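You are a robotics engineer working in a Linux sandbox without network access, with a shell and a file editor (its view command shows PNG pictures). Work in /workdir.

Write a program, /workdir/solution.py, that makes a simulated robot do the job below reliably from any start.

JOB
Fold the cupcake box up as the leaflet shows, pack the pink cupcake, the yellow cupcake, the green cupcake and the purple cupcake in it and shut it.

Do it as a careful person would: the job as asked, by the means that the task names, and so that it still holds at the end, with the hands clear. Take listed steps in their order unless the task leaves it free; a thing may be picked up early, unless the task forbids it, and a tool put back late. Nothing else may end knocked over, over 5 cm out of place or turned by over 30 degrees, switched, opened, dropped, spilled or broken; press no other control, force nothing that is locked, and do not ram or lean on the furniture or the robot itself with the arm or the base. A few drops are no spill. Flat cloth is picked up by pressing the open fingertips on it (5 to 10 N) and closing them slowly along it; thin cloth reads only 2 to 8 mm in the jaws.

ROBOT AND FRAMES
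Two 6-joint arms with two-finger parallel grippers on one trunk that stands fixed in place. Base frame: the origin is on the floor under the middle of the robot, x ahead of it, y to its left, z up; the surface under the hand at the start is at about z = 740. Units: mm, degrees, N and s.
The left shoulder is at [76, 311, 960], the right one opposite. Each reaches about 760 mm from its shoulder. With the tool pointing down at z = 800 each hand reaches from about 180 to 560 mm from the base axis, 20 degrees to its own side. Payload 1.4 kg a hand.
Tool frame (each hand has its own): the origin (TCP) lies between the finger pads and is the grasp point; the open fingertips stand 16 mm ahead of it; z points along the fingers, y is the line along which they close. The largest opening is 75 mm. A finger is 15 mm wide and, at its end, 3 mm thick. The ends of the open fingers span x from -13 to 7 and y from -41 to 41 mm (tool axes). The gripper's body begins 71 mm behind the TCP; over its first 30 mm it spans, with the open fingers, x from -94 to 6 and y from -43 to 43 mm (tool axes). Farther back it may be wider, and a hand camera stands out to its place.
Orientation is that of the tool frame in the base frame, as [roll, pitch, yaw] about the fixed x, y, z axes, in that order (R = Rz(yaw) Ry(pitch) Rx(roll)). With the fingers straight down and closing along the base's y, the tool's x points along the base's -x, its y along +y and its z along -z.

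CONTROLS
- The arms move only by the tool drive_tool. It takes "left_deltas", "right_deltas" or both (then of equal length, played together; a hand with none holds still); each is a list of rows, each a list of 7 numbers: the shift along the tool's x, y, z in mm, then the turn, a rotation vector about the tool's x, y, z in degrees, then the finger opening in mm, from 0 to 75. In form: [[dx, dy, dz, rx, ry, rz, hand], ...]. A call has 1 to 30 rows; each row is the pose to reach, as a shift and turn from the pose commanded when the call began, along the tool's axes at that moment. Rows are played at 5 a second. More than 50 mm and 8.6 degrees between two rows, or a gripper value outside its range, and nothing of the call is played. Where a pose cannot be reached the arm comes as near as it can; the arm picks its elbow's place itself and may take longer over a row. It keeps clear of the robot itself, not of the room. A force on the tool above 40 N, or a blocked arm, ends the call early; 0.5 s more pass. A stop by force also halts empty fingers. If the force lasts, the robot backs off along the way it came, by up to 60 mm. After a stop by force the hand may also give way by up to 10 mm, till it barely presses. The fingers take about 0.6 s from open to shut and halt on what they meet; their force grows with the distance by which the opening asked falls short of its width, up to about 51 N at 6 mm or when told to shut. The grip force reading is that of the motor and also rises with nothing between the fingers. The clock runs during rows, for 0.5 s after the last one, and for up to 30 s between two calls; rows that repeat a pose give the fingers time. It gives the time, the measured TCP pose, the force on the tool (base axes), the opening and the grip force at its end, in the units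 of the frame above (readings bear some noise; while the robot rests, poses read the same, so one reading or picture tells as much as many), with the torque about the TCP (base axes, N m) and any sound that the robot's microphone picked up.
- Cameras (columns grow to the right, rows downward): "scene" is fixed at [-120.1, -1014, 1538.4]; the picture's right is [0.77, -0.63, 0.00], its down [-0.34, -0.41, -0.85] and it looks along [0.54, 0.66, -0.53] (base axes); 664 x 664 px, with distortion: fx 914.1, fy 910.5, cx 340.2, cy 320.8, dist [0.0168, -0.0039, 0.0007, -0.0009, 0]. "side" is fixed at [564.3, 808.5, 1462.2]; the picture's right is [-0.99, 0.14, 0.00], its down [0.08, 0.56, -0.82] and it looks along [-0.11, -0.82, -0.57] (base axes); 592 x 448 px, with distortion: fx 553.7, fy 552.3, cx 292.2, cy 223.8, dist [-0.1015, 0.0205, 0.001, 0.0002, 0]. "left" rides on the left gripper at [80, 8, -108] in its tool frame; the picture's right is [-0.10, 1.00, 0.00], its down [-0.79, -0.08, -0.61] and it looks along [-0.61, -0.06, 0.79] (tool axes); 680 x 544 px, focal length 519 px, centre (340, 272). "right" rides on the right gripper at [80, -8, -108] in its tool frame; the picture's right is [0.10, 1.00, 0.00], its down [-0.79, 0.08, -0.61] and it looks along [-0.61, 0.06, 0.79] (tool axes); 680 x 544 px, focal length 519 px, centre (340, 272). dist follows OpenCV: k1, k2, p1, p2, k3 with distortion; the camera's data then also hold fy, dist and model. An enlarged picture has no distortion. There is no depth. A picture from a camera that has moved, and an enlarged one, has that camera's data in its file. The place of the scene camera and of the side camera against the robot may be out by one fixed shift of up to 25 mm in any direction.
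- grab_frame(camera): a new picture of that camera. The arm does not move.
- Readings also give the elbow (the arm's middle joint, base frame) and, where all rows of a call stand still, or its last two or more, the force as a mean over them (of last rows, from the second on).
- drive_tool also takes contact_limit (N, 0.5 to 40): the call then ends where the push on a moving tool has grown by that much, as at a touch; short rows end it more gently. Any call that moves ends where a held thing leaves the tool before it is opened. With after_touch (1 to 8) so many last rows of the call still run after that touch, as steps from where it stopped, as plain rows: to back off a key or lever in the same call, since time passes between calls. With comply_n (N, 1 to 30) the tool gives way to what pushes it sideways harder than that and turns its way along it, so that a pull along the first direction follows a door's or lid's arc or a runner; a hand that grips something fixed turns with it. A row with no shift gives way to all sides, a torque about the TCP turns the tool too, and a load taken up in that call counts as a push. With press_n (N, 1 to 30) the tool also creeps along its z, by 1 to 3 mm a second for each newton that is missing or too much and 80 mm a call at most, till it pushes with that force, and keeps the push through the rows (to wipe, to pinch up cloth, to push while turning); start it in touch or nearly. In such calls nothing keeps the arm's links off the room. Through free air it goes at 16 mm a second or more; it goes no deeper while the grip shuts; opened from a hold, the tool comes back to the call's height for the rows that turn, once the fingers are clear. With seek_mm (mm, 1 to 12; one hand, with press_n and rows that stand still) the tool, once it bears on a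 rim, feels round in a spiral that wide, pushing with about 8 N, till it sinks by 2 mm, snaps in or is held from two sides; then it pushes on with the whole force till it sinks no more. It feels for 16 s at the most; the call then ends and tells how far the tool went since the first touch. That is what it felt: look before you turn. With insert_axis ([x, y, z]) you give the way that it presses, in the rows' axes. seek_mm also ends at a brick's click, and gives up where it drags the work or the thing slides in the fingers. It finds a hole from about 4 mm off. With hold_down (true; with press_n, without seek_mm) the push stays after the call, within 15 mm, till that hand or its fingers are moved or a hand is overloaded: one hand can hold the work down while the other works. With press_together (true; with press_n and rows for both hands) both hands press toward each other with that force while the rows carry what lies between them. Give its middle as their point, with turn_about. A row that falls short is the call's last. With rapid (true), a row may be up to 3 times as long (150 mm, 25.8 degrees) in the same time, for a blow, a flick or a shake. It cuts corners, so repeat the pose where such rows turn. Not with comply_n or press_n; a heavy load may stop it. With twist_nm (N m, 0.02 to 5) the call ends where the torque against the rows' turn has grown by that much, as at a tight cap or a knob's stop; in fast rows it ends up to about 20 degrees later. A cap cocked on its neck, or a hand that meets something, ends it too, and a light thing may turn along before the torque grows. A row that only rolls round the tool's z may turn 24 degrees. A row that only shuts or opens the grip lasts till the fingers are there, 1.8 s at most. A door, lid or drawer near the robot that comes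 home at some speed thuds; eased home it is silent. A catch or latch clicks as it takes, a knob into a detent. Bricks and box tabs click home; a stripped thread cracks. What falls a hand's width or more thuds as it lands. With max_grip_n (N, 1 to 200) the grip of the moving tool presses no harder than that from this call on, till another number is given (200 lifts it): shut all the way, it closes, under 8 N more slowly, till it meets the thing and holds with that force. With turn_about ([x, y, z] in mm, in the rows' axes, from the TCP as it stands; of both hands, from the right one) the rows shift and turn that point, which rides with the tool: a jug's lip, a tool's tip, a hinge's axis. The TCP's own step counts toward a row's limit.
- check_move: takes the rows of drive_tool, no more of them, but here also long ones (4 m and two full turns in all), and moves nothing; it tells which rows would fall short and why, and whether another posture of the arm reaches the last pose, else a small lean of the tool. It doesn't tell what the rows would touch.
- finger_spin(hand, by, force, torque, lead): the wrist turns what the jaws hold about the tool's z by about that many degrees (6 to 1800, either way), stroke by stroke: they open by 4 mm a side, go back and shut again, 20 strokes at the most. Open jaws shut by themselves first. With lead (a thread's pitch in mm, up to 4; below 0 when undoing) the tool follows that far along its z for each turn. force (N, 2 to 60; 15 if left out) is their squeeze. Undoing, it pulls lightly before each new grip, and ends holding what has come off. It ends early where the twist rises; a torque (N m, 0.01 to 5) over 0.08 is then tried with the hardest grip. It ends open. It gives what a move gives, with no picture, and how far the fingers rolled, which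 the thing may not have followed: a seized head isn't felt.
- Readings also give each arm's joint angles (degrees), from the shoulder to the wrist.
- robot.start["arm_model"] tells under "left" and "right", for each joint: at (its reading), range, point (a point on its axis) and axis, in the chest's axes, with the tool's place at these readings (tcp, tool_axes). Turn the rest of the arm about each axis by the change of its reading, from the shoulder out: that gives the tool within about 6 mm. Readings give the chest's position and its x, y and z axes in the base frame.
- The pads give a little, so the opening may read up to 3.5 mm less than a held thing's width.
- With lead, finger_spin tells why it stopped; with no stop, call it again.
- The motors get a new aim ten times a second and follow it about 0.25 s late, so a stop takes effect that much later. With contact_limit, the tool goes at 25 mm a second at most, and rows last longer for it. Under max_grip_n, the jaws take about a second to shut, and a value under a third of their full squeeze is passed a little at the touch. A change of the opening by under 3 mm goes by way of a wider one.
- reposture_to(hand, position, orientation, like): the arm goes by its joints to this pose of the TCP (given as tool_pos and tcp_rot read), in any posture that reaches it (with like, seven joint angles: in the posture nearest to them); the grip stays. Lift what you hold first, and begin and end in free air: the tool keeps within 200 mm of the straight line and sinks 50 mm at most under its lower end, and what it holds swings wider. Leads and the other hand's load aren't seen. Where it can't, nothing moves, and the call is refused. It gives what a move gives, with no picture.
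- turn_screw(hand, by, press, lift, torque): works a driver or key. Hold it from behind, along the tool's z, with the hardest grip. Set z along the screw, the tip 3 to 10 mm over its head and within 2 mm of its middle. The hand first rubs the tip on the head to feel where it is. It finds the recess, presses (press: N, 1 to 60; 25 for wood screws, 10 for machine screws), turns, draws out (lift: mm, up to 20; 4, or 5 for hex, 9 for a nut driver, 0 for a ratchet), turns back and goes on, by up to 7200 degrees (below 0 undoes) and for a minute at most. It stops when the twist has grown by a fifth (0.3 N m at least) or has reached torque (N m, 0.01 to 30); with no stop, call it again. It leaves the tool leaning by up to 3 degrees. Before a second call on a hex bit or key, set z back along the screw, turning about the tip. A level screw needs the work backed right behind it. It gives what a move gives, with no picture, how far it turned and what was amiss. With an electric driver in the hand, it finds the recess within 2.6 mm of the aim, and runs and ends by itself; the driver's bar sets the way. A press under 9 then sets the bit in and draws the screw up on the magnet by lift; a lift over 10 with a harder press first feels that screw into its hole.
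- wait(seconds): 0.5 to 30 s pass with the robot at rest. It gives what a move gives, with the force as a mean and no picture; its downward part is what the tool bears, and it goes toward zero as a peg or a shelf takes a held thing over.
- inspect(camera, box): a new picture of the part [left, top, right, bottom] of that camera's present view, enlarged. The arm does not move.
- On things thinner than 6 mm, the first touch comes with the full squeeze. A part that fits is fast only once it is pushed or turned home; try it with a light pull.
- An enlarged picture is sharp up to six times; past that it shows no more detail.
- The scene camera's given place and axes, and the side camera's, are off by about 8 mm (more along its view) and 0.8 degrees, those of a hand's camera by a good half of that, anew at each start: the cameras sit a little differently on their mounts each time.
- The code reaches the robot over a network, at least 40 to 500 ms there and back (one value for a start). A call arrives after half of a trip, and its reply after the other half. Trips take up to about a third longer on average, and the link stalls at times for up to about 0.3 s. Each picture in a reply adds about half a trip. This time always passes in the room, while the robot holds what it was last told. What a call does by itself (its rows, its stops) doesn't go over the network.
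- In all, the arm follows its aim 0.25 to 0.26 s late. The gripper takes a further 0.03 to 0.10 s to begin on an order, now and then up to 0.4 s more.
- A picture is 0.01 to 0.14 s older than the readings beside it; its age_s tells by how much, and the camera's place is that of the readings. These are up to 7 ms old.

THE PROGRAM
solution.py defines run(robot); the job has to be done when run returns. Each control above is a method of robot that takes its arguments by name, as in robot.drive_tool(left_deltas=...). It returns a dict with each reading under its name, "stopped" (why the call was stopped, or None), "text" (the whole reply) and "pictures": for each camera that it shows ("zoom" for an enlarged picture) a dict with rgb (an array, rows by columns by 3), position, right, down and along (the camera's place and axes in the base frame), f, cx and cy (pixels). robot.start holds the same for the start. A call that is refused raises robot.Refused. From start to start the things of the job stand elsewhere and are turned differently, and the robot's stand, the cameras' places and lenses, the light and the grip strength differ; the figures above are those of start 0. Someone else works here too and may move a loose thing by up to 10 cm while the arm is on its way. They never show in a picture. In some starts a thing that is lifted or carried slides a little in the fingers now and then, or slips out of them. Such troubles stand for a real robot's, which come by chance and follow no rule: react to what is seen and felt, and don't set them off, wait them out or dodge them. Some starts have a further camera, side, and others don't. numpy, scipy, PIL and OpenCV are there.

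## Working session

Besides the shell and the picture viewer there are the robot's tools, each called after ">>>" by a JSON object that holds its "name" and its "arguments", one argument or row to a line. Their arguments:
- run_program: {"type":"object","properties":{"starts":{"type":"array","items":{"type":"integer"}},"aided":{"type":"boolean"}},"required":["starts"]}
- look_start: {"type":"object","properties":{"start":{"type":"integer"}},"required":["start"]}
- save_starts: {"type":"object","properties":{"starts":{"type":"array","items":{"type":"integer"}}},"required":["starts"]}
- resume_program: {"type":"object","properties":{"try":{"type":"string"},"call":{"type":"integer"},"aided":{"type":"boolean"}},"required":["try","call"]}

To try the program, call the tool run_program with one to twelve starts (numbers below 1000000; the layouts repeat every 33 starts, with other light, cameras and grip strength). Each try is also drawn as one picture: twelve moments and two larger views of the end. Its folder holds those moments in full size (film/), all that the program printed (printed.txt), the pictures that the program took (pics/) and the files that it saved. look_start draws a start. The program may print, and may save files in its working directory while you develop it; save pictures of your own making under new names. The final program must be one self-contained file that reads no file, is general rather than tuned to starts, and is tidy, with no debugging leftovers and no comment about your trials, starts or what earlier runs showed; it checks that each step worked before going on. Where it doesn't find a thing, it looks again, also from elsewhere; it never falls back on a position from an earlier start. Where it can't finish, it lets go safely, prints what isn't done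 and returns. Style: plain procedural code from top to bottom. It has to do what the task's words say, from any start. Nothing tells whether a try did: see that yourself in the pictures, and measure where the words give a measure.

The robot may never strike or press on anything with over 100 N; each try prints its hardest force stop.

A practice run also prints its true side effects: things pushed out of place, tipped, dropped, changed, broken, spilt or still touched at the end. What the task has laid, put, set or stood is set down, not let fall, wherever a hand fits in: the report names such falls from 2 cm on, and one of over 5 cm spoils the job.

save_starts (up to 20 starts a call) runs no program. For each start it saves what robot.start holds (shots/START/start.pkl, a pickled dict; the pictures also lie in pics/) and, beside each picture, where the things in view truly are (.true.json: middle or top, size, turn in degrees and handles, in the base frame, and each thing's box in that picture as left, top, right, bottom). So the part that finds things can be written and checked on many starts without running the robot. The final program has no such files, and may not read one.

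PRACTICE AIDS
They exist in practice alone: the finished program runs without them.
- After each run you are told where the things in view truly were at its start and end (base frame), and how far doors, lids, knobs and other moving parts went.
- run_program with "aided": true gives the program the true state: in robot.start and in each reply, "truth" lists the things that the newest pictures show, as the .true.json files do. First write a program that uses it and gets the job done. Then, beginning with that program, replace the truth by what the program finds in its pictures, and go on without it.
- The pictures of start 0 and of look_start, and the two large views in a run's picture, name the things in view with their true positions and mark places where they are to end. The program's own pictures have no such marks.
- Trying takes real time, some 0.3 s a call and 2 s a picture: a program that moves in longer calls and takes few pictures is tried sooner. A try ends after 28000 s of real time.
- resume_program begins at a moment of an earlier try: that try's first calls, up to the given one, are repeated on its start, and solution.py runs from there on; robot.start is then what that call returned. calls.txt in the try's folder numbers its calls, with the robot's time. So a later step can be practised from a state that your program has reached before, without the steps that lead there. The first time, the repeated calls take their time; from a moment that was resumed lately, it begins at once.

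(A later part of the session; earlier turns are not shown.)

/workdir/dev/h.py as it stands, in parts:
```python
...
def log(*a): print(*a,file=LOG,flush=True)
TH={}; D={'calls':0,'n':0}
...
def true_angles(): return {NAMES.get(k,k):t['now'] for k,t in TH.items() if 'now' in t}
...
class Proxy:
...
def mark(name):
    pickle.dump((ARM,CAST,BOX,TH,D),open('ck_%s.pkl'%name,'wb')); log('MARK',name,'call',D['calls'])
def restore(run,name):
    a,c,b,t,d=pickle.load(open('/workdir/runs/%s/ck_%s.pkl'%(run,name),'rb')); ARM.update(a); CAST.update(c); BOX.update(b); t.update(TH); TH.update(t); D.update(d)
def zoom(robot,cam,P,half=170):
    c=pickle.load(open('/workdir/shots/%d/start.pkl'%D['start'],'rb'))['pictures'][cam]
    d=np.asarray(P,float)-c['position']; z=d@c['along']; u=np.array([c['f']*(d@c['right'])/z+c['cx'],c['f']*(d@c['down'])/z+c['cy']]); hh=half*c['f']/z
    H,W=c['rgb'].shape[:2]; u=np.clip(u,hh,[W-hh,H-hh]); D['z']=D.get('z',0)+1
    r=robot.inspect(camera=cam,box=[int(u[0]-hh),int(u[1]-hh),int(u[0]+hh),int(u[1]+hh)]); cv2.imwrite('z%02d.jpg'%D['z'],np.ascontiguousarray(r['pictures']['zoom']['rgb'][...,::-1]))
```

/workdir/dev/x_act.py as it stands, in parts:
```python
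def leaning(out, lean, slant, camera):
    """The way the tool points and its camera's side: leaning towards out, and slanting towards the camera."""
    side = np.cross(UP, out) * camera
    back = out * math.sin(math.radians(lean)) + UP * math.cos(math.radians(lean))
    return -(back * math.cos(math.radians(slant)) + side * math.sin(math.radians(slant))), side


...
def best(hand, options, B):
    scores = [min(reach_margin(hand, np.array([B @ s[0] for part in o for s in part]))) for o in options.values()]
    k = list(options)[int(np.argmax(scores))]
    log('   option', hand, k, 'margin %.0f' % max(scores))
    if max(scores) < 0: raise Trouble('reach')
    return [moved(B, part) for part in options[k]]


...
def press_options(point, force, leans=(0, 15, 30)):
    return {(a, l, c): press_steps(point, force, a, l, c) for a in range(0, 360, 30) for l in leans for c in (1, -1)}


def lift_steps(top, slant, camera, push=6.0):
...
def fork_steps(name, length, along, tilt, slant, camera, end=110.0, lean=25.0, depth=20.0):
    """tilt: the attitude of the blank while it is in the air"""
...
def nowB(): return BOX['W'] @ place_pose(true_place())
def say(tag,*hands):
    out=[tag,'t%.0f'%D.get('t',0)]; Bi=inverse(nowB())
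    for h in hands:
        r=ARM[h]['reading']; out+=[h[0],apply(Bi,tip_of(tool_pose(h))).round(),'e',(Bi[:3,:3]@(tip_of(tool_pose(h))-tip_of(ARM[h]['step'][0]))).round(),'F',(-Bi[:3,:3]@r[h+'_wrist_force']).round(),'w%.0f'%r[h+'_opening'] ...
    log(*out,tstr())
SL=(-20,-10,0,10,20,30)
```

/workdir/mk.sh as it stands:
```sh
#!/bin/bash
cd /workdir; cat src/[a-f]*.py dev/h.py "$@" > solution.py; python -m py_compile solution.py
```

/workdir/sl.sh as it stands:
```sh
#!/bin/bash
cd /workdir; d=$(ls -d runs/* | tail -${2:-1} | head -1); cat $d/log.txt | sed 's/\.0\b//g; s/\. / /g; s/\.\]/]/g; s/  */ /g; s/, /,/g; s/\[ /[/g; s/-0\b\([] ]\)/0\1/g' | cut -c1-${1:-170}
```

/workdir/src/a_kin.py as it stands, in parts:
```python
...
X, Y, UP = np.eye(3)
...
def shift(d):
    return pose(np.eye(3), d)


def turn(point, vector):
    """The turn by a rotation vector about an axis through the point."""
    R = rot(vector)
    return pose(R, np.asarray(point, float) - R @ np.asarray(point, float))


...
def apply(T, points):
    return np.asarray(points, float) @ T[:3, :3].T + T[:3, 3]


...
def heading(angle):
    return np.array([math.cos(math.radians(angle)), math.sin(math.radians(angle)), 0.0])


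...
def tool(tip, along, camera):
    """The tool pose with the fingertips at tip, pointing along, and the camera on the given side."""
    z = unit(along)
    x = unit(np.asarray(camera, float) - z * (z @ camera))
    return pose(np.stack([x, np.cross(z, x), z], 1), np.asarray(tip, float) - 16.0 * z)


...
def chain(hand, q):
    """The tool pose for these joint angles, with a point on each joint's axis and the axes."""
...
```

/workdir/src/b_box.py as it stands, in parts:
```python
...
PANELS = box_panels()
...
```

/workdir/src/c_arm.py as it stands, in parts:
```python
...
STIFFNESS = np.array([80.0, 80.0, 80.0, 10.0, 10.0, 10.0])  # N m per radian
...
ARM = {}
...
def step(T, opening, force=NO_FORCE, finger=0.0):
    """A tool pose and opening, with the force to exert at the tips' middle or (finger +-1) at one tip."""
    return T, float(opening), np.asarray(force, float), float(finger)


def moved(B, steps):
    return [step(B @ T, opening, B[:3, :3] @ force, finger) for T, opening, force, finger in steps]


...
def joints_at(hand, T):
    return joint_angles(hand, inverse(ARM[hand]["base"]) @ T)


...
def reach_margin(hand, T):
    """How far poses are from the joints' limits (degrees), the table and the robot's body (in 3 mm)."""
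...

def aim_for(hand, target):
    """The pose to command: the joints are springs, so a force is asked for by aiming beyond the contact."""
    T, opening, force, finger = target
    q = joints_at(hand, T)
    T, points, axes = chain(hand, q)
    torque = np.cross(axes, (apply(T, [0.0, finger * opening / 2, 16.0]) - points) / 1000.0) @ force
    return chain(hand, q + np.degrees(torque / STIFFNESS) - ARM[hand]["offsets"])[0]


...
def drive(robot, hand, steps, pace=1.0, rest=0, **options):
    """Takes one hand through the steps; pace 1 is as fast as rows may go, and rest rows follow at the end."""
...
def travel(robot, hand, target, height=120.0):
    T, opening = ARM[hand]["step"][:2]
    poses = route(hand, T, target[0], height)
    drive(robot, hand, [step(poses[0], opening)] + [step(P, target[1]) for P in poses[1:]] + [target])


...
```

```bash
cd /workdir; cat dev/x_cal.py dev/x_act.py dev/e11.py dev/e12.py; ls runs | tail -5
```

```text
def shown(hand, poses, points):
    """The share of the points that each tool pose's camera sees past the fingers."""
    C = poses @ ARM[hand]["mount"]
    local = np.einsum("nji,nkj->nki", C[:, :3, :3], points[None] - C[:, None, :3, 3])
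    u, v = (local[..., i] / np.maximum(local[..., 2], 1.0) * 519.0 for i in (0, 1))
    fingers = (v > -100) & (np.abs(u) > 115) & (np.abs(u) < 270 + v)
    return ((np.abs(u) < 320) & (v > -255) & (v < 125) & ~fingers).mean(1)


def calibration_poses(hand, place, count=6):
    B = place_pose(place)
    outline = apply(B, np.vstack([points for name, (points, _) in EDGES.items() if name not in ("base", "back", "lid")]))[::5]
    poses = np.vstack([viewpoints(hand, apply(B, [0, y, 0]), d) for y in (-120, 0, 120, 240) for d in (300, 380, 480)])
    tips = tip_of(poses)
    poses = poses[(tips[:, 2] > TABLE_Z + 110) & (tips[:, 0] < 560) & (tips[:, 1] * SIDE[hand] > -220)]
    merit = np.minimum(shown(hand, poses, outline), 0.6) - (tip_of(poses)[:, 2] - TABLE_Z) / 1000.0
    poses = poses[merit > merit.max() - 0.2]
    q = joint_angles(hand, poses)
    chosen = [int(merit[merit > merit.max() - 0.2].argmax())]
    while len(chosen) < count:
        apart = np.linalg.norm((q[:, None] - q[chosen]) * [1, 1, 1, 1, 1, 0.5], axis=-1).min(1)
        chosen.append(int(apart.argmax()))
    return poses[sorted(chosen, key=lambda i: q[i, 5])]


def survey(robot, place):
    sightings, tips = {}, {}
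    for hand in SIDE:
        views = []
        for T in calibration_poses(hand, place):
            travel(robot, hand, step(T, OPEN))
            views.append(grab(robot, hand))
        park(robot, hand)
        ARM[hand]["fingers"], tips[hand] = find_fingers(views)
        sightings[hand] = []
        for view in views:
            view["seen"] = ~ARM[hand]["fingers"]
            found, q = find_blank([view], place, 90.0, place[2] + np.arange(-10, 11, 2))
            m = fit_camera(view, found)
            log(hand, joint_angles(hand, view["read"]).round(), found, '%.2f' % q, m and sum(len(x[0]) for x in m.values()))
            if m:
                sightings[hand].append((view, inverse(place_pose(found)) @ view["C"]))
    place = calibrate(sightings, tips, place)
    for hand in SIDE:
        log(hand, ARM[hand]['offsets'], (inverse(ARM[hand]['given mount']) @ ARM[hand]['mount'])[:3, 3], ARM[hand]['base'][:3,3])
        for view, S in sightings[hand]:
            T = place_pose(place) @ S @ inverse(ARM[hand]['mount']); M = corrected(hand, view['read'])
            log('   ', tip_of(T) - tip_of(M), rot_vector(T[:3, :3] @ M[:3, :3].T), 'raw', tip_of(T) - tip_of(view['read']))
    return place
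def leaning(out, lean, slant, camera):
    """The way the tool points and its camera's side: leaning towards out, and slanting towards the camera."""
    side = np.cross(UP, out) * camera
    back = out * math.sin(math.radians(lean)) + UP * math.cos(math.radians(lean))
    return -(back * math.cos(math.radians(slant)) + side * math.sin(math.radians(slant))), side


def finger_at(point, out, lean, slant, camera, opening, outer):
    """The tool pose with the pad's end of the outer (1) or inner (-1) finger at the point, and that finger's sign."""
    T = tool(point, *leaning(out, lean, slant, camera))
    finger = outer * np.sign(T[:3, 1] @ out)
    return shift(-finger * opening / 2 * T[:3, 1] + UP * 6.5 * abs(math.sin(math.radians(slant)))) @ T, finger


def best(hand, options, B):
    scores = [min(reach_margin(hand, np.array([B @ s[0] for part in o for s in part]))) for o in options.values()]
    k = list(options)[int(np.argmax(scores))]
    log('   option', hand, k, 'margin %.0f' % max(scores))
    if max(scores) < 0: raise Trouble('reach')
    return [moved(B, part) for part in options[k]]


def press_steps(point, force, azimuth, lean, camera, opening=0.0):
    T = tool(point, *leaning(heading(azimuth), lean, 0, camera))
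    T = shift(UP * 3 * math.sin(math.radians(lean))) @ T
    above = step(shift(UP * 50) @ T, opening)
    return [above], [step(T, opening), step(T, opening, -UP * force)], [step(T, opening), above]


def press_options(point, force, leans=(0, 15, 30)):
    return {(a, l, c): press_steps(point, force, a, l, c) for a in range(0, 360, 30) for l in leans for c in (1, -1)}


def lift_steps(top, slant, camera, push=6.0):
    crease, length = PANELS['lid']['crease'], 333.5 - 134.8
    def at(angle, gap, height, force):
        out = Y * math.cos(math.radians(angle)) + UP * math.sin(math.radians(angle))
        T, f = finger_at(crease + out * (length + 3 + gap) + UP * (height - 0.7), Y, 15, slant, camera, 0, 1)
        return step(T, 0, -out * force[0] - UP * force[1])
    lift = [at(12 * 0, 12, 0, (0, 0)), at(0, 12, 0, (0, 4)), at(0, 0, 0, (push + 3, 4))]
    return [at(0, 12, 50, (0, 0))], lift, [at(a, 0, 0, (push, 0)) for a in np.linspace(0, top, 9)], [at(top, 0, 0, (0, 0)), at(top, 30, 0, (0, 0))]


def fork_steps(name, length, along, tilt, slant, camera, end=110.0, lean=25.0, depth=20.0):
    """tilt: the attitude of the blank while it is in the air"""
    p = PANELS[name]; out = p['out']; crease = p['crease'] + p['axis'] * along
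    def edge(a): return crease + length * (out * math.cos(math.radians(a)) + UP * math.sin(math.radians(a)))
    def at(a, lean, w, d=NO_FORCE, force=NO_FORCE):
        back = out * math.sin(math.radians(lean)) + UP * math.cos(math.radians(lean))
        normal = np.cross(p['axis'], out * math.cos(math.radians(a)) + UP * math.sin(math.radians(a)))
        T, f = finger_at(edge(a) - normal * 1.5 - back * depth + d, out, lean, slant, camera, max(w, 3.0), 1)
        return step(T, w, force)
    e = 90 - lean
    def gap(a): return depth * math.tan(math.radians(e - a)) + 3 / math.cos(math.radians(e - a))
    above = [at(0, lean, gap(0), out * 18 + UP * 70)]
    down = [at(0, lean, gap(0), out * 18), at(0, lean, gap(0), -out * 4)]
    close = [at(a, lean, gap(a), -out * 2) for a in (5, 10, 20, 35, 50)] + [at(e, lean, 0)]
    fold = [at(a, 90 - a, 0, force=-UP * 5) for a in np.linspace(e, end, 5)]
    back = [at(a, 90 - a, 0) for a in np.linspace(end, e, 4)]
    away = [at(e, lean, 30), at(e, lean, 30, (out * math.sin(math.radians(lean)) + UP * math.cos(math.radians(lean))) * 40)]
    return moved(tilt, above), moved(tilt, down), moved(tilt, close), fold, back, away


def squeeze_steps(name, length, along, angle, target, slant, camera, roll=27.0, press=25.0):
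    p = PANELS[name]; out = p['out']; crease = p['crease'] + p['axis'] * along
    sin, cos = lambda a: math.sin(math.radians(a)), lambda a: math.cos(math.radians(a))
    first = 4.0
    d = (71.0 - 1.5 - length * sin(angle) * sin(first)) / cos(first) - length * cos(angle)
    d = min(d, length * sin(min(target - 90 - roll, 90)) / cos(roll) + 6)
    top = min(target, 90 + roll + math.degrees(math.asin(min(1, (d - 3) * cos(roll) / length))))
    thumb = crease - out * d + UP * 1.5
    def at(lean, w, dd=NO_FORCE, force=0.0):
        T, f = finger_at(thumb + dd, out, -lean, slant, camera, w, -1)
        return step(T, w, -UP * force, f)
    def gap(a, lean):
        if a < 90 + lean: return (d + length * cos(a)) * cos(lean) + length * sin(a) * sin(lean) + 1.5
        return (d * sin(a) + 1.5 - 1.5 * cos(a)) / sin(a - lean)
    above = [at(first, OPEN, out * 10 + UP * (length + 20))]
    down = [at(first, OPEN, out * 10 + UP * 10), at(first, OPEN, UP * 10), at(first, OPEN), at(first, OPEN, force=press)]
    angles = np.linspace(angle, top, 9)
    leans = np.interp(angles, [angle, max(angle + 20, 95)], [first, roll])
    fold = [at(l, min(OPEN, gap(a, l) - 1.0), force=press) for a, l in zip(angles, leans)]
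    undo = [at(first, OPEN, force=press), at(first, OPEN), at(first, OPEN, UP * (length + 20))]
    squeeze_steps.info = (round(d), round(top))
    return above, down, fold, undo


def now_place():
    return place_pose_inv(BOX['W'] @ place_pose(true_place()))
def place_pose_inv(B): return np.array([B[0, 3], B[1, 3], bearing(B[:3, 0])])
def nowB(): return BOX['W'] @ place_pose(true_place())
def say(tag,*hands):
    out=[tag,'t%.0f'%D.get('t',0)]; Bi=inverse(nowB())
    for h in hands:
        r=ARM[h]['reading']; out+=[h[0],apply(Bi,tip_of(tool_pose(h))).round(),'e',(Bi[:3,:3]@(tip_of(tool_pose(h))-tip_of(ARM[h]['step'][0]))).round(),'F',(-Bi[:3,:3]@r[h+'_wrist_force']).round(),'w%.0f'%r[h+'_opening']]
    log(*out,tstr())
SL=(-20,-10,0,10,20,30)
def run(robot):
    robot=Proxy(robot); D['start']=10; start_arms(robot)
    place,q=find_blank([view_of(robot.start['pictures']['scene'],'scene')])
    for h in SIDE: park(robot,h)
    place=survey(robot,place); log(place,true_place()); BOX['W']=place_pose(place)@inverse(place_pose(true_place()))
    mark('cal')
    # drag with one hand, circling
    h='right'; B=nowB(); P=np.array([0,45,3.]); B1=place_pose([385,-30,195])
    T=tool(P,-UP,X if reach_margin(h,B@tool(P,-UP,X))>reach_margin(h,B@tool(P,-UP,-X)) else -X)
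    travel(robot,h,step(shift(UP*30)@B@T,OPEN)); drive(robot,h,[step(B@T,OPEN),step(B@T,OPEN,-UP*7)],.5); say('pressed',h)
    path=[shift(12*(heading(720*t)-X))@between(B@T,B1@T,t) for t in np.linspace(0,1,25)]
    drive(robot,h,[step(b,OPEN,-UP*7+3.4*unit(b[:3,3]-a[:3,3])) for a,b in zip(path,path[1:])]); say('dragged',h)
    drive(robot,h,[step(B1@T,OPEN),step(shift(UP*40)@B1@T,OPEN)]); log(now_place()); park(robot,h); mark('dragged')
    B=nowB()
    H=best('left',press_options(np.array([0,108,3.]),20),B)
    L=best('right',{(s,c):lift_steps(55,s,c) for s in (-10,0,10) for c in (1,-1)},B)
    travel(robot,'left',H[0][0]); drive(robot,'left',H[1],.5); say('hold','left')
    travel(robot,'right',L[0][0]); drive(robot,'right',L[1],.3); say('edge','right')
    for i in (0,3,6): drive(robot,'right',L[2][i:i+3],.3); say('lift','right')
    drive(robot,'right',L[3],.5); say('off','right'); drive(robot,'left',H[2]); say('free'); mark('lid')
def run(robot):
    robot=Proxy(robot); start_arms(robot)
    for h in SIDE: park(robot,h)
    place=true_place()
    for hand in SIDE:
        for T in calibration_poses(hand, place, 18):
            travel(robot, hand, step(T, OPEN)); grab(robot, hand)
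        park(robot, hand)
028_start10
029_start10
030_start10
030_start12
031_start10
```

View /workdir/start0/pics/000_scene.png

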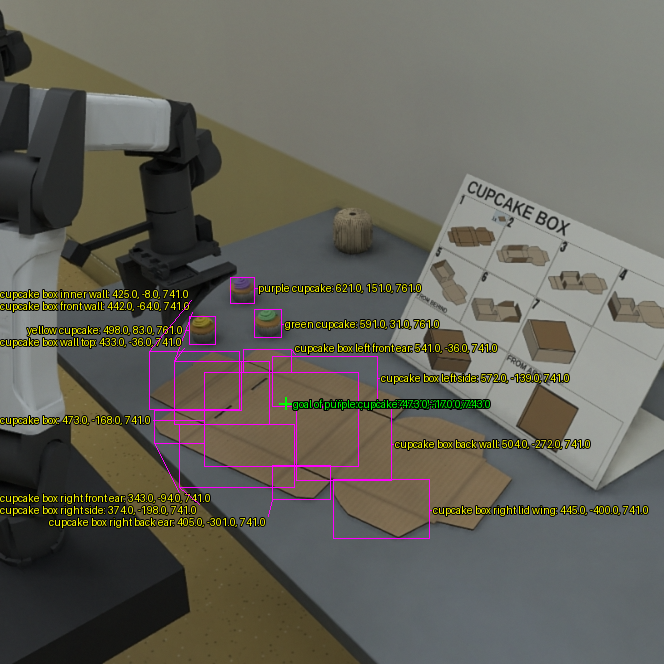

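View /workdir/pics/leaf.png

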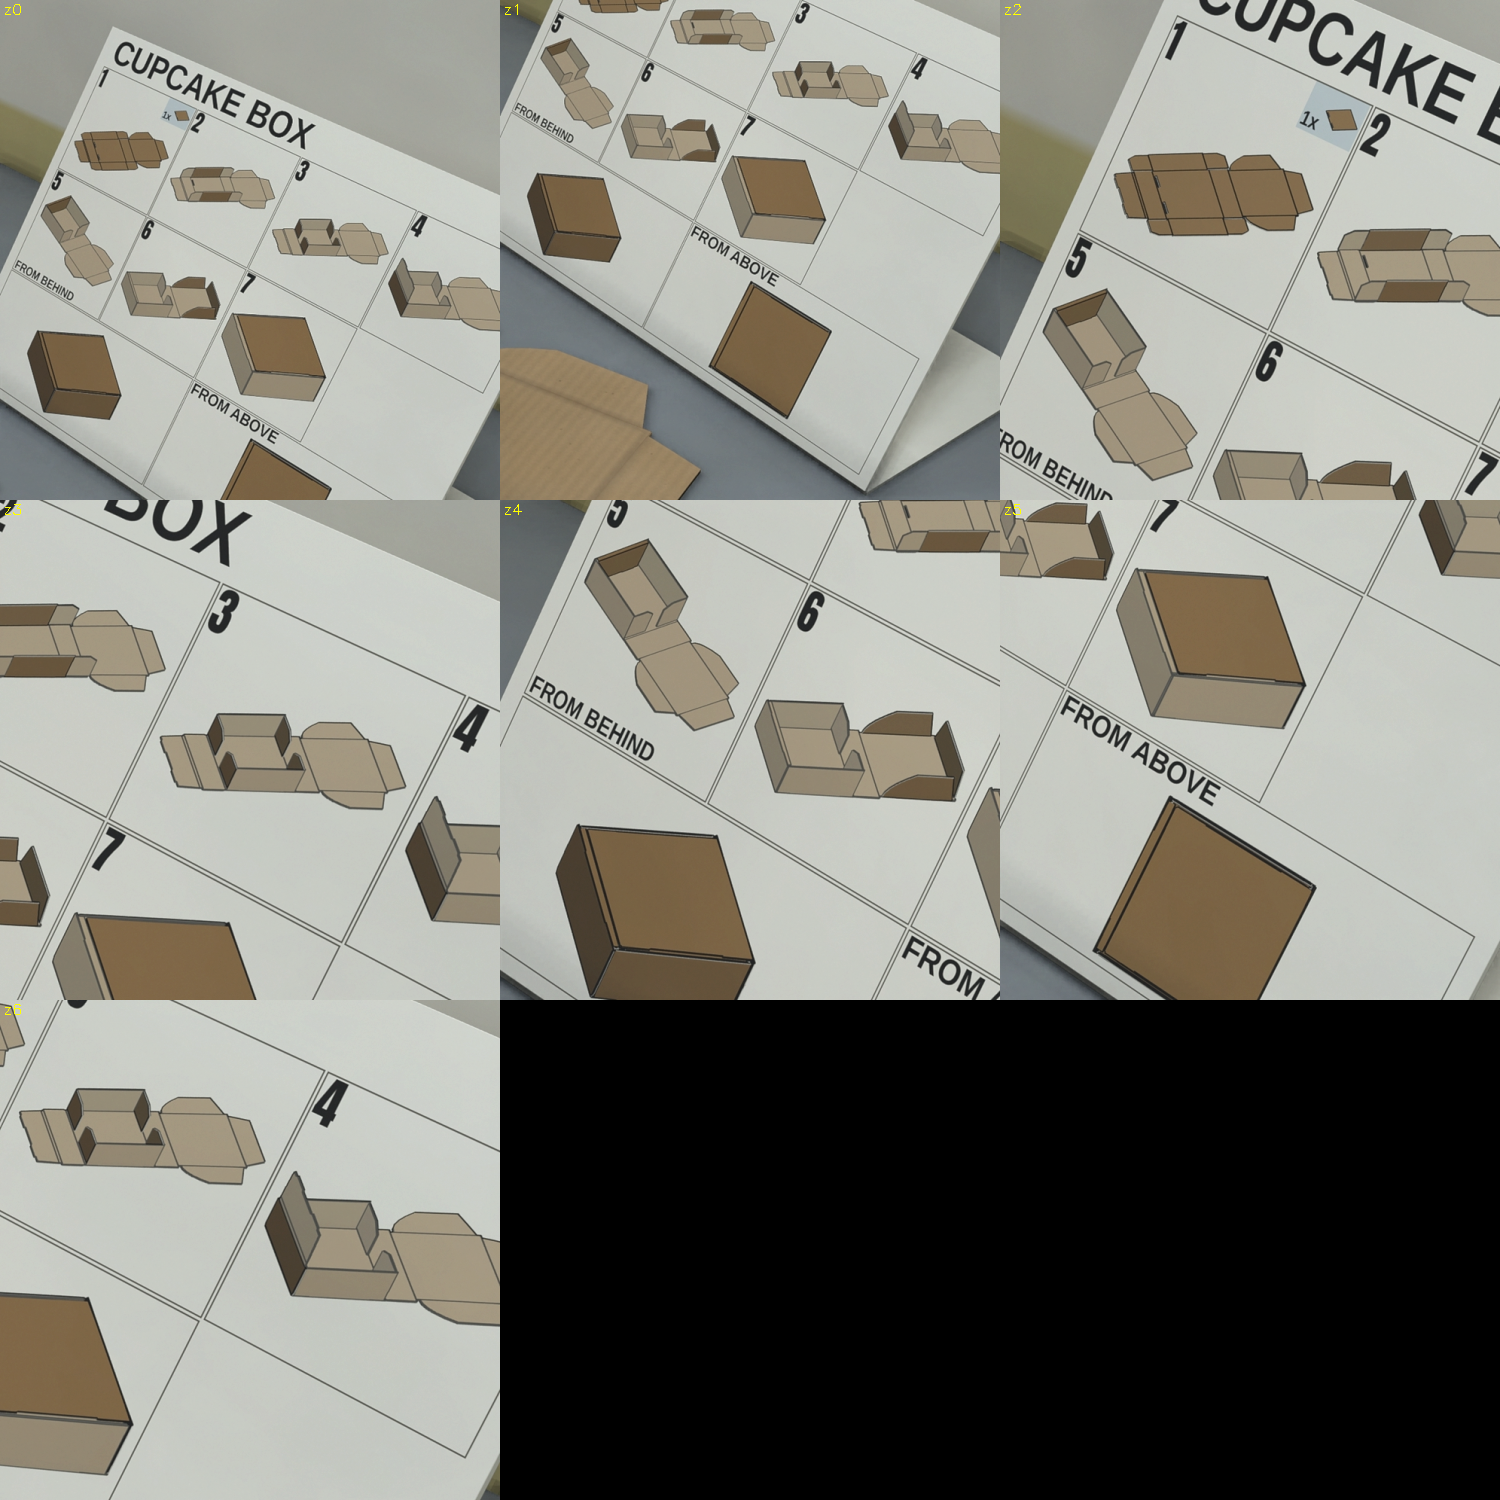

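```bash
cd /workdir; python - <<'E'
import re
s=open('dev/x_act.py').read()
s=s.replace('''    scores = [min(reach_margin(hand, np.array([B @ s[0] for part in o for s in part]))) for o in options.values()]
''','''    def score(o):
        steps = moved(B, [s for part in o for s in part])
        m = min(reach_margin(hand, np.array([s[0] for s in steps])))
        if m < 0: return m
        bend = max(np.abs(give(hand, s)).max() for s in steps)
        return min(m, 25, 3 * (16 - bend)) - 0.1 * bend
    scores = [score(o) for o in options.values()]
''')
open('dev/x_act.py','w').write(s)
s=open('src/c_arm.py').read()
s=s.replace('''def aim_for(hand, target):
    """The pose to command: the joints are springs, so a force is asked for by aiming beyond the contact."""
    T, opening, force, finger = target
    q = joints_at(hand, T)
    T, points, axes = chain(hand, q)
    torque = np.cross(axes, (apply(T, [0.0, finger * opening / 2, 16.0]) - points) / 1000.0) @ force
    return chain(hand, q + np.degrees(torque / STIFFNESS) - ARM[hand]["offsets"])[0]
''','''def give(hand, target):
    """How far each joint gives way under a step's force."""
    T, opening, force, finger = target
    T, points, axes = chain(hand, joints_at(hand, T))
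    return np.degrees(np.cross(axes, (apply(T, [0.0, finger * opening / 2, 16.0]) - points) / 1000.0) @ force / STIFFNESS)


def aim_for(hand, target):
    """The pose to command: the joints are springs, so a force is asked for by aiming beyond the contact."""
    return chain(hand, joints_at(hand, target[0]) + give(hand, target) - ARM[hand]["offsets"])[0]
''')
open('src/c_arm.py','w').write(s)
E
cat > dev/e13.py <<'E'
def run(robot):
    robot=Proxy(robot); restore('031_start10','dragged')
    B=nowB()
    H=best('left',press_options(np.array([0,108,3.]),20),B)
    L=best('right',{(s,c):lift_steps(55,s,c) for s in (-10,0,10) for c in (1,-1)},B)
    travel(robot,'left',H[0][0]); drive(robot,'left',H[1],.5); say('hold','left')
    travel(robot,'right',L[0][0]); drive(robot,'right',L[1],.3); say('edge','right')
    for i in (0,3,6): drive(robot,'right',L[2][i:i+3],.3); say('lift','right')
    zoom(robot,'scene',apply(B,[0,150,50]),260)
    drive(robot,'right',L[3],.5); say('off','right'); drive(robot,'left',H[2]); say('free'); mark('lid')
E
./mk.sh dev/x_cal.py dev/x_act.py dev/e13.py
```

```text
(no output)
```

>>> {"name": "resume_program", "arguments": {
  "try": "031_start10",
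  "call": 33,
  "aided": true
}}

```text
start 10: the program ran to its end; ended at 106 s after 10 calls; force stops 0; side effects: none; picture: runs/032_start10/film.png
truly, at the start (base frame, mm): cupcake box middle [413.0, -6.0, 741.0], turned 173.0 degrees; pink cupcake middle [633.0, 80.0, 761.0], turned -125.0 degrees; cupcake box inside top [413.0, -8.0, 743.0], turned 173.0 degrees; yellow cupcake middle [400.0, 282.0, 761.0], turned 117.0 degrees; green cupcake middle [640.0, 235.0, 761.0], turned -166.0 degrees; purple cupcake middle [444.0, 352.0, 761.0], turned 5.0 degrees; cupcake box right back ear middle [297.0, -99.0, 741.0], turned to 0.0 degrees (shut 90.0, open 0.0); cupcake box right side middle [311.0, 7.0, 741.0], turned to -0.0 degrees (shut 90.0, open 0.0); cupcake box back wall middle [399.0, -113.0, 741.0], turned to -0.0 degrees (shut 90.0, open 0.0); cupcake box right lid wing middle [293.0, -207.0, 741.0], turned to 0.0 degrees (shut 90.0, open 0.0); cupcake box right front ear middle [325.0, 114.0, 741.0], turned to -0.0 degrees (shut 90.0, open 0.0); cupcake box lid middle [385.0, -215.0, 741.0], turned to -0.0 degrees (shut 90.0, open 0.0); cupcake box front wall middle [427.0, 101.0, 741.0], turned to -0.0 degrees (shut 90.0, open 0.0); cupcake box inner wall middle [435.0, 160.0, 741.0], turned to -0.0 degrees (shut 90.0, open 0.0); cupcake box wall top middle [431.0, 131.0, 741.0], turned to -0.0 degrees (shut 90.0, open 0.0); cupcake box left back ear middle [501.0, -126.0, 741.0], turned to 0.0 degrees (shut 90.0, open 0.0)
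truly, at the end (base frame, mm): cupcake box middle [401.0, -29.0, 741.0], turned -179.0 degrees; pink cupcake middle [633.0, 80.0, 761.0], turned -125.0 degrees; cupcake box inside top [401.0, -31.0, 743.0], turned -179.0 degrees; yellow cupcake middle [400.0, 282.0, 761.0], turned 117.0 degrees; green cupcake middle [640.0, 235.0, 761.0], turned -166.0 degrees; purple cupcake middle [444.0, 352.0, 761.0], turned 5.0 degrees; cupcake box back wall middle [402.0, -137.0, 741.0], turned to 0.0 degrees (shut 90.0, open 0.0); cupcake box right back ear middle [299.0, -138.0, 742.0], turned to 0.1 degrees (shut 90.0, open 0.0); cupcake box lid middle [403.0, -240.0, 741.0], turned to -0.0 degrees (shut 90.0, open 0.0); cupcake box left back ear middle [505.0, -136.0, 742.0], turned to 0.1 degrees (shut 90.0, open 0.0); cupcake box right lid wing middle [311.0, -245.0, 742.0], turned to 0.1 degrees (shut 90.0, open 0.0); cupcake box right side middle [298.0, -30.0, 742.0], turned to 0.1 degrees (shut 90.0, open 0.0); cupcake box left lid wing middle [495.0, -243.0, 742.0], turned to 0.1 degrees (shut 90.0, open 0.0); cupcake box left side middle [504.0, -28.0, 742.0], turned to 0.2 degrees (shut 90.0, open 0.0); cupcake box lid flap middle [404.0, -339.0, 742.0], turned to 1.1 degrees (shut 90.0, open 0.0); cupcake box front wall middle [400.0, 79.0, 742.0], turned to 0.0 degrees (shut 90.0, open 0.0)
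truly, parts that move: cupcake box right back ear turns from 90 (shut) to 0 (open) degrees: 0 at the start, 0 to 0.1 on the way, 0.1 at the end; cupcake box right side turns from 90 (shut) to 0 (open) degrees: -0 at the start, -0 to 0.1 on the way, 0.1 at the end; cupcake box back wall turns from 90 (shut) to 0 (open) degrees: -0 at the start, -0 to -0 on the way, 0 at the end; cupcake box right lid wing turns from 90 (shut) to 0 (open) degrees: 0 at the start, 0 to 0.1 on the way, 0.1 at the end; cupcake box right front ear turns from 90 (shut) to 0 (open) degrees: -0 at the start, -0 to -0 on the way, 0 at the end; cupcake box lid turns from 90 (shut) to 0 (open) degrees: -0 at the start, -0 to 0.5 on the way, -0 at the end; cupcake box front wall turns from 90 (shut) to 0 (open) degrees: -0 at the start, -0 to -0 on the way, 0 at the end; cupcake box inner wall turns from 90 (shut) to 0 (open) degrees: -0 at the start, -0 to -0 on the way, 0 at the end
```

```bash
cd /workdir; ./sl.sh
```

```text
 option left (330,30,-1) margin 18
 option right (10,-1) margin 24
hold t92 l [9 107 -4] e [9 -1 -8] F [0 0 -19] w0 
edge t97 r [2 337 3] e [2 -1 1] F [0 -10 -5] w0 box(401,-29,741,-179 t0) 
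lift t99 r [11 307 47] e [11 -24 -2] F [0 -1 1] w0 P=1 
lift t101 r [10 280 111] e [10 -23 -5] F [0 0 1] w0 
lift t103 r [8 240 156] e [8 -12 -11] F [-1 0 1] w0 
off t104 r [1 269 189] e [1 0 -2] F [-1 0 1] w0 
free t106 
MARK lid call 43
```

```bash
cd /workdir; python - <<'E'
s=open('dev/x_act.py').read()
s=s.replace("def lift_steps(top, slant, camera, push=6.0):","def lift_steps(top, slant, camera, push=6.0, lean=15):").replace("UP * (height - 0.7), Y, 15, slant","UP * (height - 0.7), Y, lean, slant")
open('dev/x_act.py','w').write(s)
E
cat > dev/e13.py <<'E'
def run(robot):
    robot=Proxy(robot); restore('031_start10','dragged')
    B=nowB()
    H=best('left',press_options(np.array([0,108,3.]),20,(0,15)),B)
    travel(robot,'left',H[0][0]); drive(robot,'left',H[1],.5); say('hold','left')
    for i,(lean,slant,push,pace) in enumerate([(15,0,6,.1),(15,0,10,.1),(7,0,6,.1),(7,0,10,.1),(0,0,10,.1),(7,10,10,.1),(7,0,8,.3),(25,0,8,.1)]):
        log('---',lean,slant,push,pace); B=nowB()
        L=[moved(B,p) for p in lift_steps(8,slant,-1,push,lean)]
        (travel(robot,'right',L[0][0]) if i==0 else drive(robot,'right',L[0]))
        drive(robot,'right',L[1],.3); say('edge','right')
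        drive(robot,'right',L[2][:2],pace); say('lift','right')
        drive(robot,'right',L[2][2:4],pace); say('lift','right')
        drive(robot,'right',L[2][4:],pace); say('lift','right')
        drive(robot,'right',L[3],.5)
E
./mk.sh dev/x_cal.py dev/x_act.py dev/e13.py
```

```text
(no output)
```

>>> {"name": "resume_program", "arguments": {
  "try": "031_start10",
  "call": 33,
  "aided": true
}}

```text
start 10: the program ran to its end; ended at 174 s after 50 calls; force stops 0; side effects: cake box back is still touched; picture: runs/033_start10/film.png
truly, at the start (base frame, mm): cupcake box middle [413.0, -6.0, 741.0], turned 173.0 degrees; pink cupcake middle [633.0, 80.0, 761.0], turned -125.0 degrees; cupcake box inside top [413.0, -8.0, 743.0], turned 173.0 degrees; yellow cupcake middle [400.0, 282.0, 761.0], turned 117.0 degrees; green cupcake middle [640.0, 235.0, 761.0], turned -166.0 degrees; purple cupcake middle [444.0, 352.0, 761.0], turned 5.0 degrees; cupcake box right back ear middle [297.0, -99.0, 741.0], turned to 0.0 degrees (shut 90.0, open 0.0); cupcake box right side middle [311.0, 7.0, 741.0], turned to -0.0 degrees (shut 90.0, open 0.0); cupcake box back wall middle [399.0, -113.0, 741.0], turned to -0.0 degrees (shut 90.0, open 0.0); cupcake box right lid wing middle [293.0, -207.0, 741.0], turned to 0.0 degrees (shut 90.0, open 0.0); cupcake box right front ear middle [325.0, 114.0, 741.0], turned to -0.0 degrees (shut 90.0, open 0.0); cupcake box lid middle [385.0, -215.0, 741.0], turned to -0.0 degrees (shut 90.0, open 0.0); cupcake box front wall middle [427.0, 101.0, 741.0], turned to -0.0 degrees (shut 90.0, open 0.0); cupcake box inner wall middle [435.0, 160.0, 741.0], turned to -0.0 degrees (shut 90.0,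 open 0.0); cupcake box wall top middle [431.0, 131.0, 741.0], turned to -0.0 degrees (shut 90.0, open 0.0); cupcake box left back ear middle [501.0, -126.0, 741.0], turned to 0.0 degrees (shut 90.0, open 0.0)
truly, at the end (base frame, mm): cupcake box middle [401.0, -18.0, 741.0], turned -179.0 degrees; pink cupcake middle [633.0, 80.0, 761.0], turned -125.0 degrees; cupcake box inside top [401.0, -20.0, 743.0], turned -179.0 degrees; yellow cupcake middle [400.0, 282.0, 761.0], turned 117.0 degrees; green cupcake middle [640.0, 235.0, 761.0], turned -166.0 degrees; purple cupcake middle [444.0, 352.0, 761.0], turned 5.0 degrees; cupcake box back wall middle [402.0, -127.0, 741.0], turned to -0.0 degrees (shut 90.0, open 0.0); cupcake box lid flap middle [404.0, -328.0, 742.0], turned to 0.8 degrees (shut 90.0, open 0.0); cupcake box right back ear middle [299.0, -127.0, 742.0], turned to 0.2 degrees (shut 90.0, open 0.0); cupcake box lid middle [403.0, -230.0, 742.0], turned to 0.2 degrees (shut 90.0, open 0.0); cupcake box left back ear middle [505.0, -125.0, 742.0], turned to 0.1 degrees (shut 90.0, open 0.0); cupcake box right lid wing middle [311.0, -234.0, 742.0], turned to 0.3 degrees (shut 90.0, open 0.0); cupcake box right side middle [298.0, -19.0, 742.0], turned to 0.4 degrees (shut 90.0, open 0.0); cupcake box left lid wing middle [495.0, -232.0, 742.0], turned to 0.1 degrees (shut 90.0, open 0.0); cupcake box left side middle [504.0, -17.0, 742.0], turned to 0.2 degrees (shut 90.0, open 0.0); cupcake box front wall middle [400.0, 90.0, 742.0], turned to -0.0 degrees (shut 90.0, open 0.0)
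truly, parts that move: cupcake box right back ear turns from 90 (shut) to 0 (open) degrees: 0 at the start, 0 to 0.2 on the way, 0.2 at the end; cupcake box right side turns from 90 (shut) to 0 (open) degrees: -0 at the start, -0 to 0.5 on the way, 0.4 at the end; cupcake box back wall turns from 90 (shut) to 0 (open) degrees: -0 at the start, -0 to -0 on the way, -0 at the end; cupcake box right lid wing turns from 90 (shut) to 0 (open) degrees: 0 at the start, 0 to 0.3 on the way, 0.3 at the end; cupcake box right front ear turns from 90 (shut) to 0 (open) degrees: -0 at the start, -0 to -0 on the way, 0 at the end; cupcake box lid turns from 90 (shut) to 0 (open) degrees: -0 at the start, -0 to 6.6 on the way, 0.2 at the end; cupcake box front wall turns from 90 (shut) to 0 (open) degrees: -0 at the start, -0 to -0 on the way, -0 at the end; cupcake box inner wall turns from 90 (shut) to 0 (open) degrees: -0 at the start, -0 to -0 on the way, 0 at the end
```

```bash
cd /workdir; ./sl.sh
```

```text
 option left (300,15,-1) margin 17
hold t92 l [9 105 -3] e [9 -3 -7] F [0 -1 -19] w0 
--- 15 0 6 0.1
edge t97 r [0 336 2] e [0 -2 2] F [-2 -10 -5] w0 box(401,-29,741,-179 t0) 
lift t99 r [0 337 3] e [0 0 -1] F [1 -7 1] w0 
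lift t100 r [-1 337 7] e [-1 0 -4] F [0 -5 1] w0 L=1 
lift t102 r [8 311 28] e [8 -25 -1] F [1 -1 1] w0 L=0 
--- 15 0 10 0.1
edge t107 r [-2 335 2] e [-2 -3 2] F [-1 -12 -6] w0 box(401,-28,741,-179 t0) 
lift t109 r [-2 336 3] e [-2 -3 -1] F [-1 -8 1] w0 box(401,-27,741,-179 t0) 
lift t110 r [-2 336 7] e [-2 -3 -4] F [1 -8 0] w0 box(401,-26,741,-179 t0) L=1 
lift t112 r [-1 335 23] e [-2 -3 -6] F [1 -8 1] w0 P=1 L=6 
--- 7 0 6 0.1
edge t117 r [-1 336 2] e [-1 -1 1] F [-2 -8 -7] w0 L=0 
lift t119 r [-1 337 2] e [-1 0 -2] F [1 -7 0] w0 
lift t120 r [-1 337 6] e [-1 1 -5] F [-1 -5 0] w0 L=1 
lift t122 r [-1 335 24] e [-1 1 -5] F [-1 -6 -1] w0 L=6 
--- 7 0 10 0.1
edge t128 r [-1 334 2] e [-1 -3 1] F [0 -14 -4] w0 box(401,-25,741,-179 t0) L=0 
lift t129 r [-1 336 3] e [-1 -3 -2] F [0 -8 1] w0 box(401,-24,741,-179 t0) 
lift t130 r [-1 335 7] e [-1 -3 -4] F [0 -10 0] w0 L=1 
lift t132 r [0 334 25] e [0 -3 -4] F [0 -9 0] w0 L=6 
--- 0 0 10 0.1
edge t138 r [-2 334 1] e [-2 -5 0] F [1 -13 -5] w0 box(401,-21,741,-179 t0) L=0 
lift t140 r [-2 337 2] e [-2 -4 -2] F [0 -10 0] w0 box(401,-20,741,-179 t0) 
lift t141 r [-2 337 8] e [-2 -4 -4] F [0 -9 0] w0 P=2 L=2 
lift t142 r [-2 335 23] e [-2 -4 -5] F [1 -8 0] w0 P=4 L=6 
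--- 7 10 10 0.1
edge t148 r [3 335 2] e [3 -2 0] F [0 -14 -4] w0 P=1 L=0 
lift t150 r [3 336 3] e [3 -1 -2] F [2 -9 2] w0 
lift t152 r [3 336 9] e [3 -1 -4] F [-1 -9 0] w0 box(401,-19,741,-179 t0) L=2 
lift t153 r [3 335 25] e [3 -1 -5] F [1 -9 1] w0 L=6 
--- 7 0 8 0.3
edge t159 r [0 335 2] e [0 -2 1] F [0 -12 -4] w0 L=0 
lift t160 r [0 336 2] e [0 0 -2] F [-1 -8 1] w0 
lift t161 r [0 336 8] e [0 0 -4] F [-2 -8 0] w0 L=2 
lift t163 r [0 334 25] e [0 0 -4] F [0 -7 0] w0 L=7 
--- 25 0 8 0.1
edge t169 r [1 336 3] e [1 -2 2] F [-1 -14 -6] w0 box(401,-18,741,-179 t0) L=0 
lift t170 r [1 337 4] e [1 -1 -1] F [-2 -8 0] w0 
lift t171 r [1 336 8] e [1 -1 -3] F [0 -8 1] w0 L=1 
lift t173 r [11 301 33] e [11 -35 4] F [-1 0 0] w0 L=0 
```

```bash
cd /workdir
cat > dev/e13.py <<'E'
def rock(robot,h,point,force=6):
    B=nowB(); a=true_angles()['lid']; p=PANELS['lid']
    def steps(az,lean,cam):
        T=tool(point,*leaning(heading(az),lean,0,cam))
        arc=[step(shift(apply(turn(p['crease'],p['axis']*t),point)-point)@T,0) for t in np.linspace(a+8,0,5)]
        return [step(shift(UP*25)@arc[0][0],0)],arc+[step(T,0,-UP*force)],arc[::-1]+[step(shift(UP*25)@arc[0][0],0)]
    H=best(h,{(az,l,c):steps(az,l,c) for az in (60,90,120) for l in (0,15,30) for c in (1,-1)},B)
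    travel(robot,h,H[0][0]); drive(robot,h,H[1],.4); say('rock',h)
    return H[2]
def run(robot):
    robot=Proxy(robot); restore('031_start10','dragged')
    B=nowB()
    H=best('left',press_options(np.array([0,108,3.]),20,(0,15)),B)
    travel(robot,'left',H[0][0]); drive(robot,'left',H[1],.5); say('hold','left')
    L=[moved(B,p) for p in lift_steps(48,0,-1,7.5,5)]
    travel(robot,'right',L[0][0]); drive(robot,'right',L[1],.3); say('edge','right')
    drive(robot,'right',L[2][:2],.1); say('lift','right')
    for i in (2,4,6): drive(robot,'right',L[2][i:i+2+(i==6)],.25); say('lift','right')
    drive(robot,'right',L[3],.5); say('off','right'); drive(robot,'left',H[2]); say('free'); mark('lid')
    a=true_angles()['lid']; B=nowB()
    tilt=turn(PANELS['lid']['crease'],-PANELS['lid']['axis']*(a-3))
    F=best('left',{(s,c):fork_steps('left side',53.5,0,tilt,s,c) for s in SL for c in (1,-1)},B)
    travel(robot,'left',step(shift(UP*60)@F[0][0][0],F[0][0][1]))
    off=rock(robot,'right',np.array([0,230,3.])); log(TH['cupcake box']); mark('rocked')
    drive(robot,'left',F[0]+F[1],.4); say('down','left'); zoom(robot,'side',apply(B,[-100,0,50]))
    for s in F[2]: drive(robot,'left',[s],.3); say('close','left')
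    zoom(robot,'side',apply(B,[-100,0,50]))
    drive(robot,'right',off,.6); say('off','left')
    for s in F[3]: drive(robot,'left',[s],.5); say('fold','left')
    drive(robot,'left',F[4],.6); say('back','left'); drive(robot,'left',F[5],.6); say('away','left'); mark('forked')
E
./mk.sh dev/x_cal.py dev/x_act.py dev/e13.py
```

```text
(no output)
```

>>> {"name": "resume_program", "arguments": {
  "try": "031_start10",
  "call": 33,
  "aided": true
}}

```text
start 10: the program crashed; ended at 108 s after 10 calls; force stops 0; side effects: none; picture: runs/034_start10/film.png
truly, at the start (base frame, mm): cupcake box middle [413.0, -6.0, 741.0], turned 173.0 degrees; pink cupcake middle [633.0, 80.0, 761.0], turned -125.0 degrees; cupcake box inside top [413.0, -8.0, 743.0], turned 173.0 degrees; yellow cupcake middle [400.0, 282.0, 761.0], turned 117.0 degrees; green cupcake middle [640.0, 235.0, 761.0], turned -166.0 degrees; purple cupcake middle [444.0, 352.0, 761.0], turned 5.0 degrees; cupcake box right back ear middle [297.0, -99.0, 741.0], turned to 0.0 degrees (shut 90.0, open 0.0); cupcake box right side middle [311.0, 7.0, 741.0], turned to -0.0 degrees (shut 90.0, open 0.0); cupcake box back wall middle [399.0, -113.0, 741.0], turned to -0.0 degrees (shut 90.0, open 0.0); cupcake box right lid wing middle [293.0, -207.0, 741.0], turned to 0.0 degrees (shut 90.0, open 0.0); cupcake box right front ear middle [325.0, 114.0, 741.0], turned to -0.0 degrees (shut 90.0, open 0.0); cupcake box lid middle [385.0, -215.0, 741.0], turned to -0.0 degrees (shut 90.0, open 0.0); cupcake box front wall middle [427.0, 101.0, 741.0], turned to -0.0 degrees (shut 90.0, open 0.0); cupcake box inner wall middle [435.0, 160.0, 741.0], turned to -0.0 degrees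 (shut 90.0, open 0.0); cupcake box wall top middle [431.0, 131.0, 741.0], turned to -0.0 degrees (shut 90.0, open 0.0); cupcake box left back ear middle [501.0, -126.0, 741.0], turned to 0.0 degrees (shut 90.0, open 0.0)
truly, at the end (base frame, mm): cupcake box middle [401.0, -29.0, 742.0], turned -179.0 degrees; pink cupcake middle [633.0, 80.0, 761.0], turned -125.0 degrees; cupcake box inside top [401.0, -31.0, 743.0], turned -179.0 degrees; yellow cupcake middle [400.0, 282.0, 761.0], turned 117.0 degrees; green cupcake middle [640.0, 235.0, 761.0], turned -166.0 degrees; purple cupcake middle [444.0, 352.0, 761.0], turned 5.0 degrees; cupcake box back wall middle [402.0, -137.0, 742.0], turned to -0.0 degrees (shut 90.0, open 0.0); cupcake box lid middle [403.0, -239.0, 755.0], turned to 10.3 degrees (shut 90.0, open 0.0); cupcake box right back ear middle [299.0, -138.0, 742.0], turned to 0.1 degrees (shut 90.0, open 0.0); cupcake box left back ear middle [505.0, -135.0, 742.0], turned to 0.1 degrees (shut 90.0, open 0.0); cupcake box right lid wing middle [311.0, -243.0, 756.0], turned to 0.0 degrees (shut 90.0, open 0.0); cupcake box lid flap middle [404.0, -336.0, 773.0], turned to 0.9 degrees (shut 90.0, open 0.0); cupcake box left lid wing middle [496.0, -241.0, 756.0], turned to 0.1 degrees (shut 90.0, open 0.0); cupcake box right side middle [298.0, -30.0, 742.0], turned to 0.1 degrees (shut 90.0, open 0.0); cupcake box left side middle [504.0, -28.0, 742.0], turned to 0.2 degrees (shut 90.0, open 0.0); cupcake box front wall middle [400.0, 79.0, 742.0], turned to 0.0 degrees (shut 90.0, open 0.0)
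truly, parts that move: cupcake box right back ear turns from 90 (shut) to 0 (open) degrees: 0 at the start, 0 to 0.1 on the way, 0.1 at the end; cupcake box right side turns from 90 (shut) to 0 (open) degrees: -0 at the start, -0 to 0.1 on the way, 0.1 at the end; cupcake box back wall turns from 90 (shut) to 0 (open) degrees: -0 at the start, -0.1 to -0 on the way, -0 at the end; cupcake box right lid wing turns from 90 (shut) to 0 (open) degrees: 0 at the start, 0 to 0 on the way, 0 at the end; cupcake box right front ear turns from 90 (shut) to 0 (open) degrees: -0 at the start, -0 to -0 on the way, 0 at the end; cupcake box lid turns from 90 (shut) to 0 (open) degrees: -0 at the start, -0 to 45 on the way, 10.3 at the end; cupcake box front wall turns from 90 (shut) to 0 (open) degrees: -0 at the start, -0 to -0 on the way, 0 at the end; cupcake box inner wall turns from 90 (shut) to 0 (open) degrees: -0 at the start, -0 to -0 on the way, 0 at the end
Traceback (most recent call last):
  File "solution.py", line 769, in run
    F=best('left',{(s,c):fork_steps('left side',53.5,0,tilt,s,c) for s in SL for c in (1,-1)},B)
  File "solution.py", line 669, in best
    if max(scores) < 0: raise Trouble('reach')
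                        ^^^^^^^^^^^^^^^^^^^^^^
<run_path>.Trouble: reach
```

```bash
cd /workdir; ./sl.sh 250
```

```text
 option left (300,15,-1) margin 17
hold t92 l [9 105 -3] e [9 -3 -7] F [0 -1 -19] w0 
edge t98 r [-1 335 2] e [-1 -2 1] F [-1 -11 -5] w0 box(401,-29,741,-179 t0) 
lift t100 r [0 336 17] e [0 0 -5] F [1 -7 0] w0 P=1 L=4 
lift t102 r [0 329 57] e [0 1 -6] F [-2 -5 -1] w0 P=4 L=15 
lift t103 r [0 312 96] e [0 2 -6] F [1 -7 -2] w0 L=27 
lift t105 r [-1 276 144] e [-1 5 -6] F [0 -6 -4] w0 L=45 
off t106 r [0 292 170] e [0 2 -2] F [-2 0 1] w0 P=1 L=10 
free t108 box(401,-29,742,-179 t0) 
MARK lid call 43
 option left (30,1) margin -9
```

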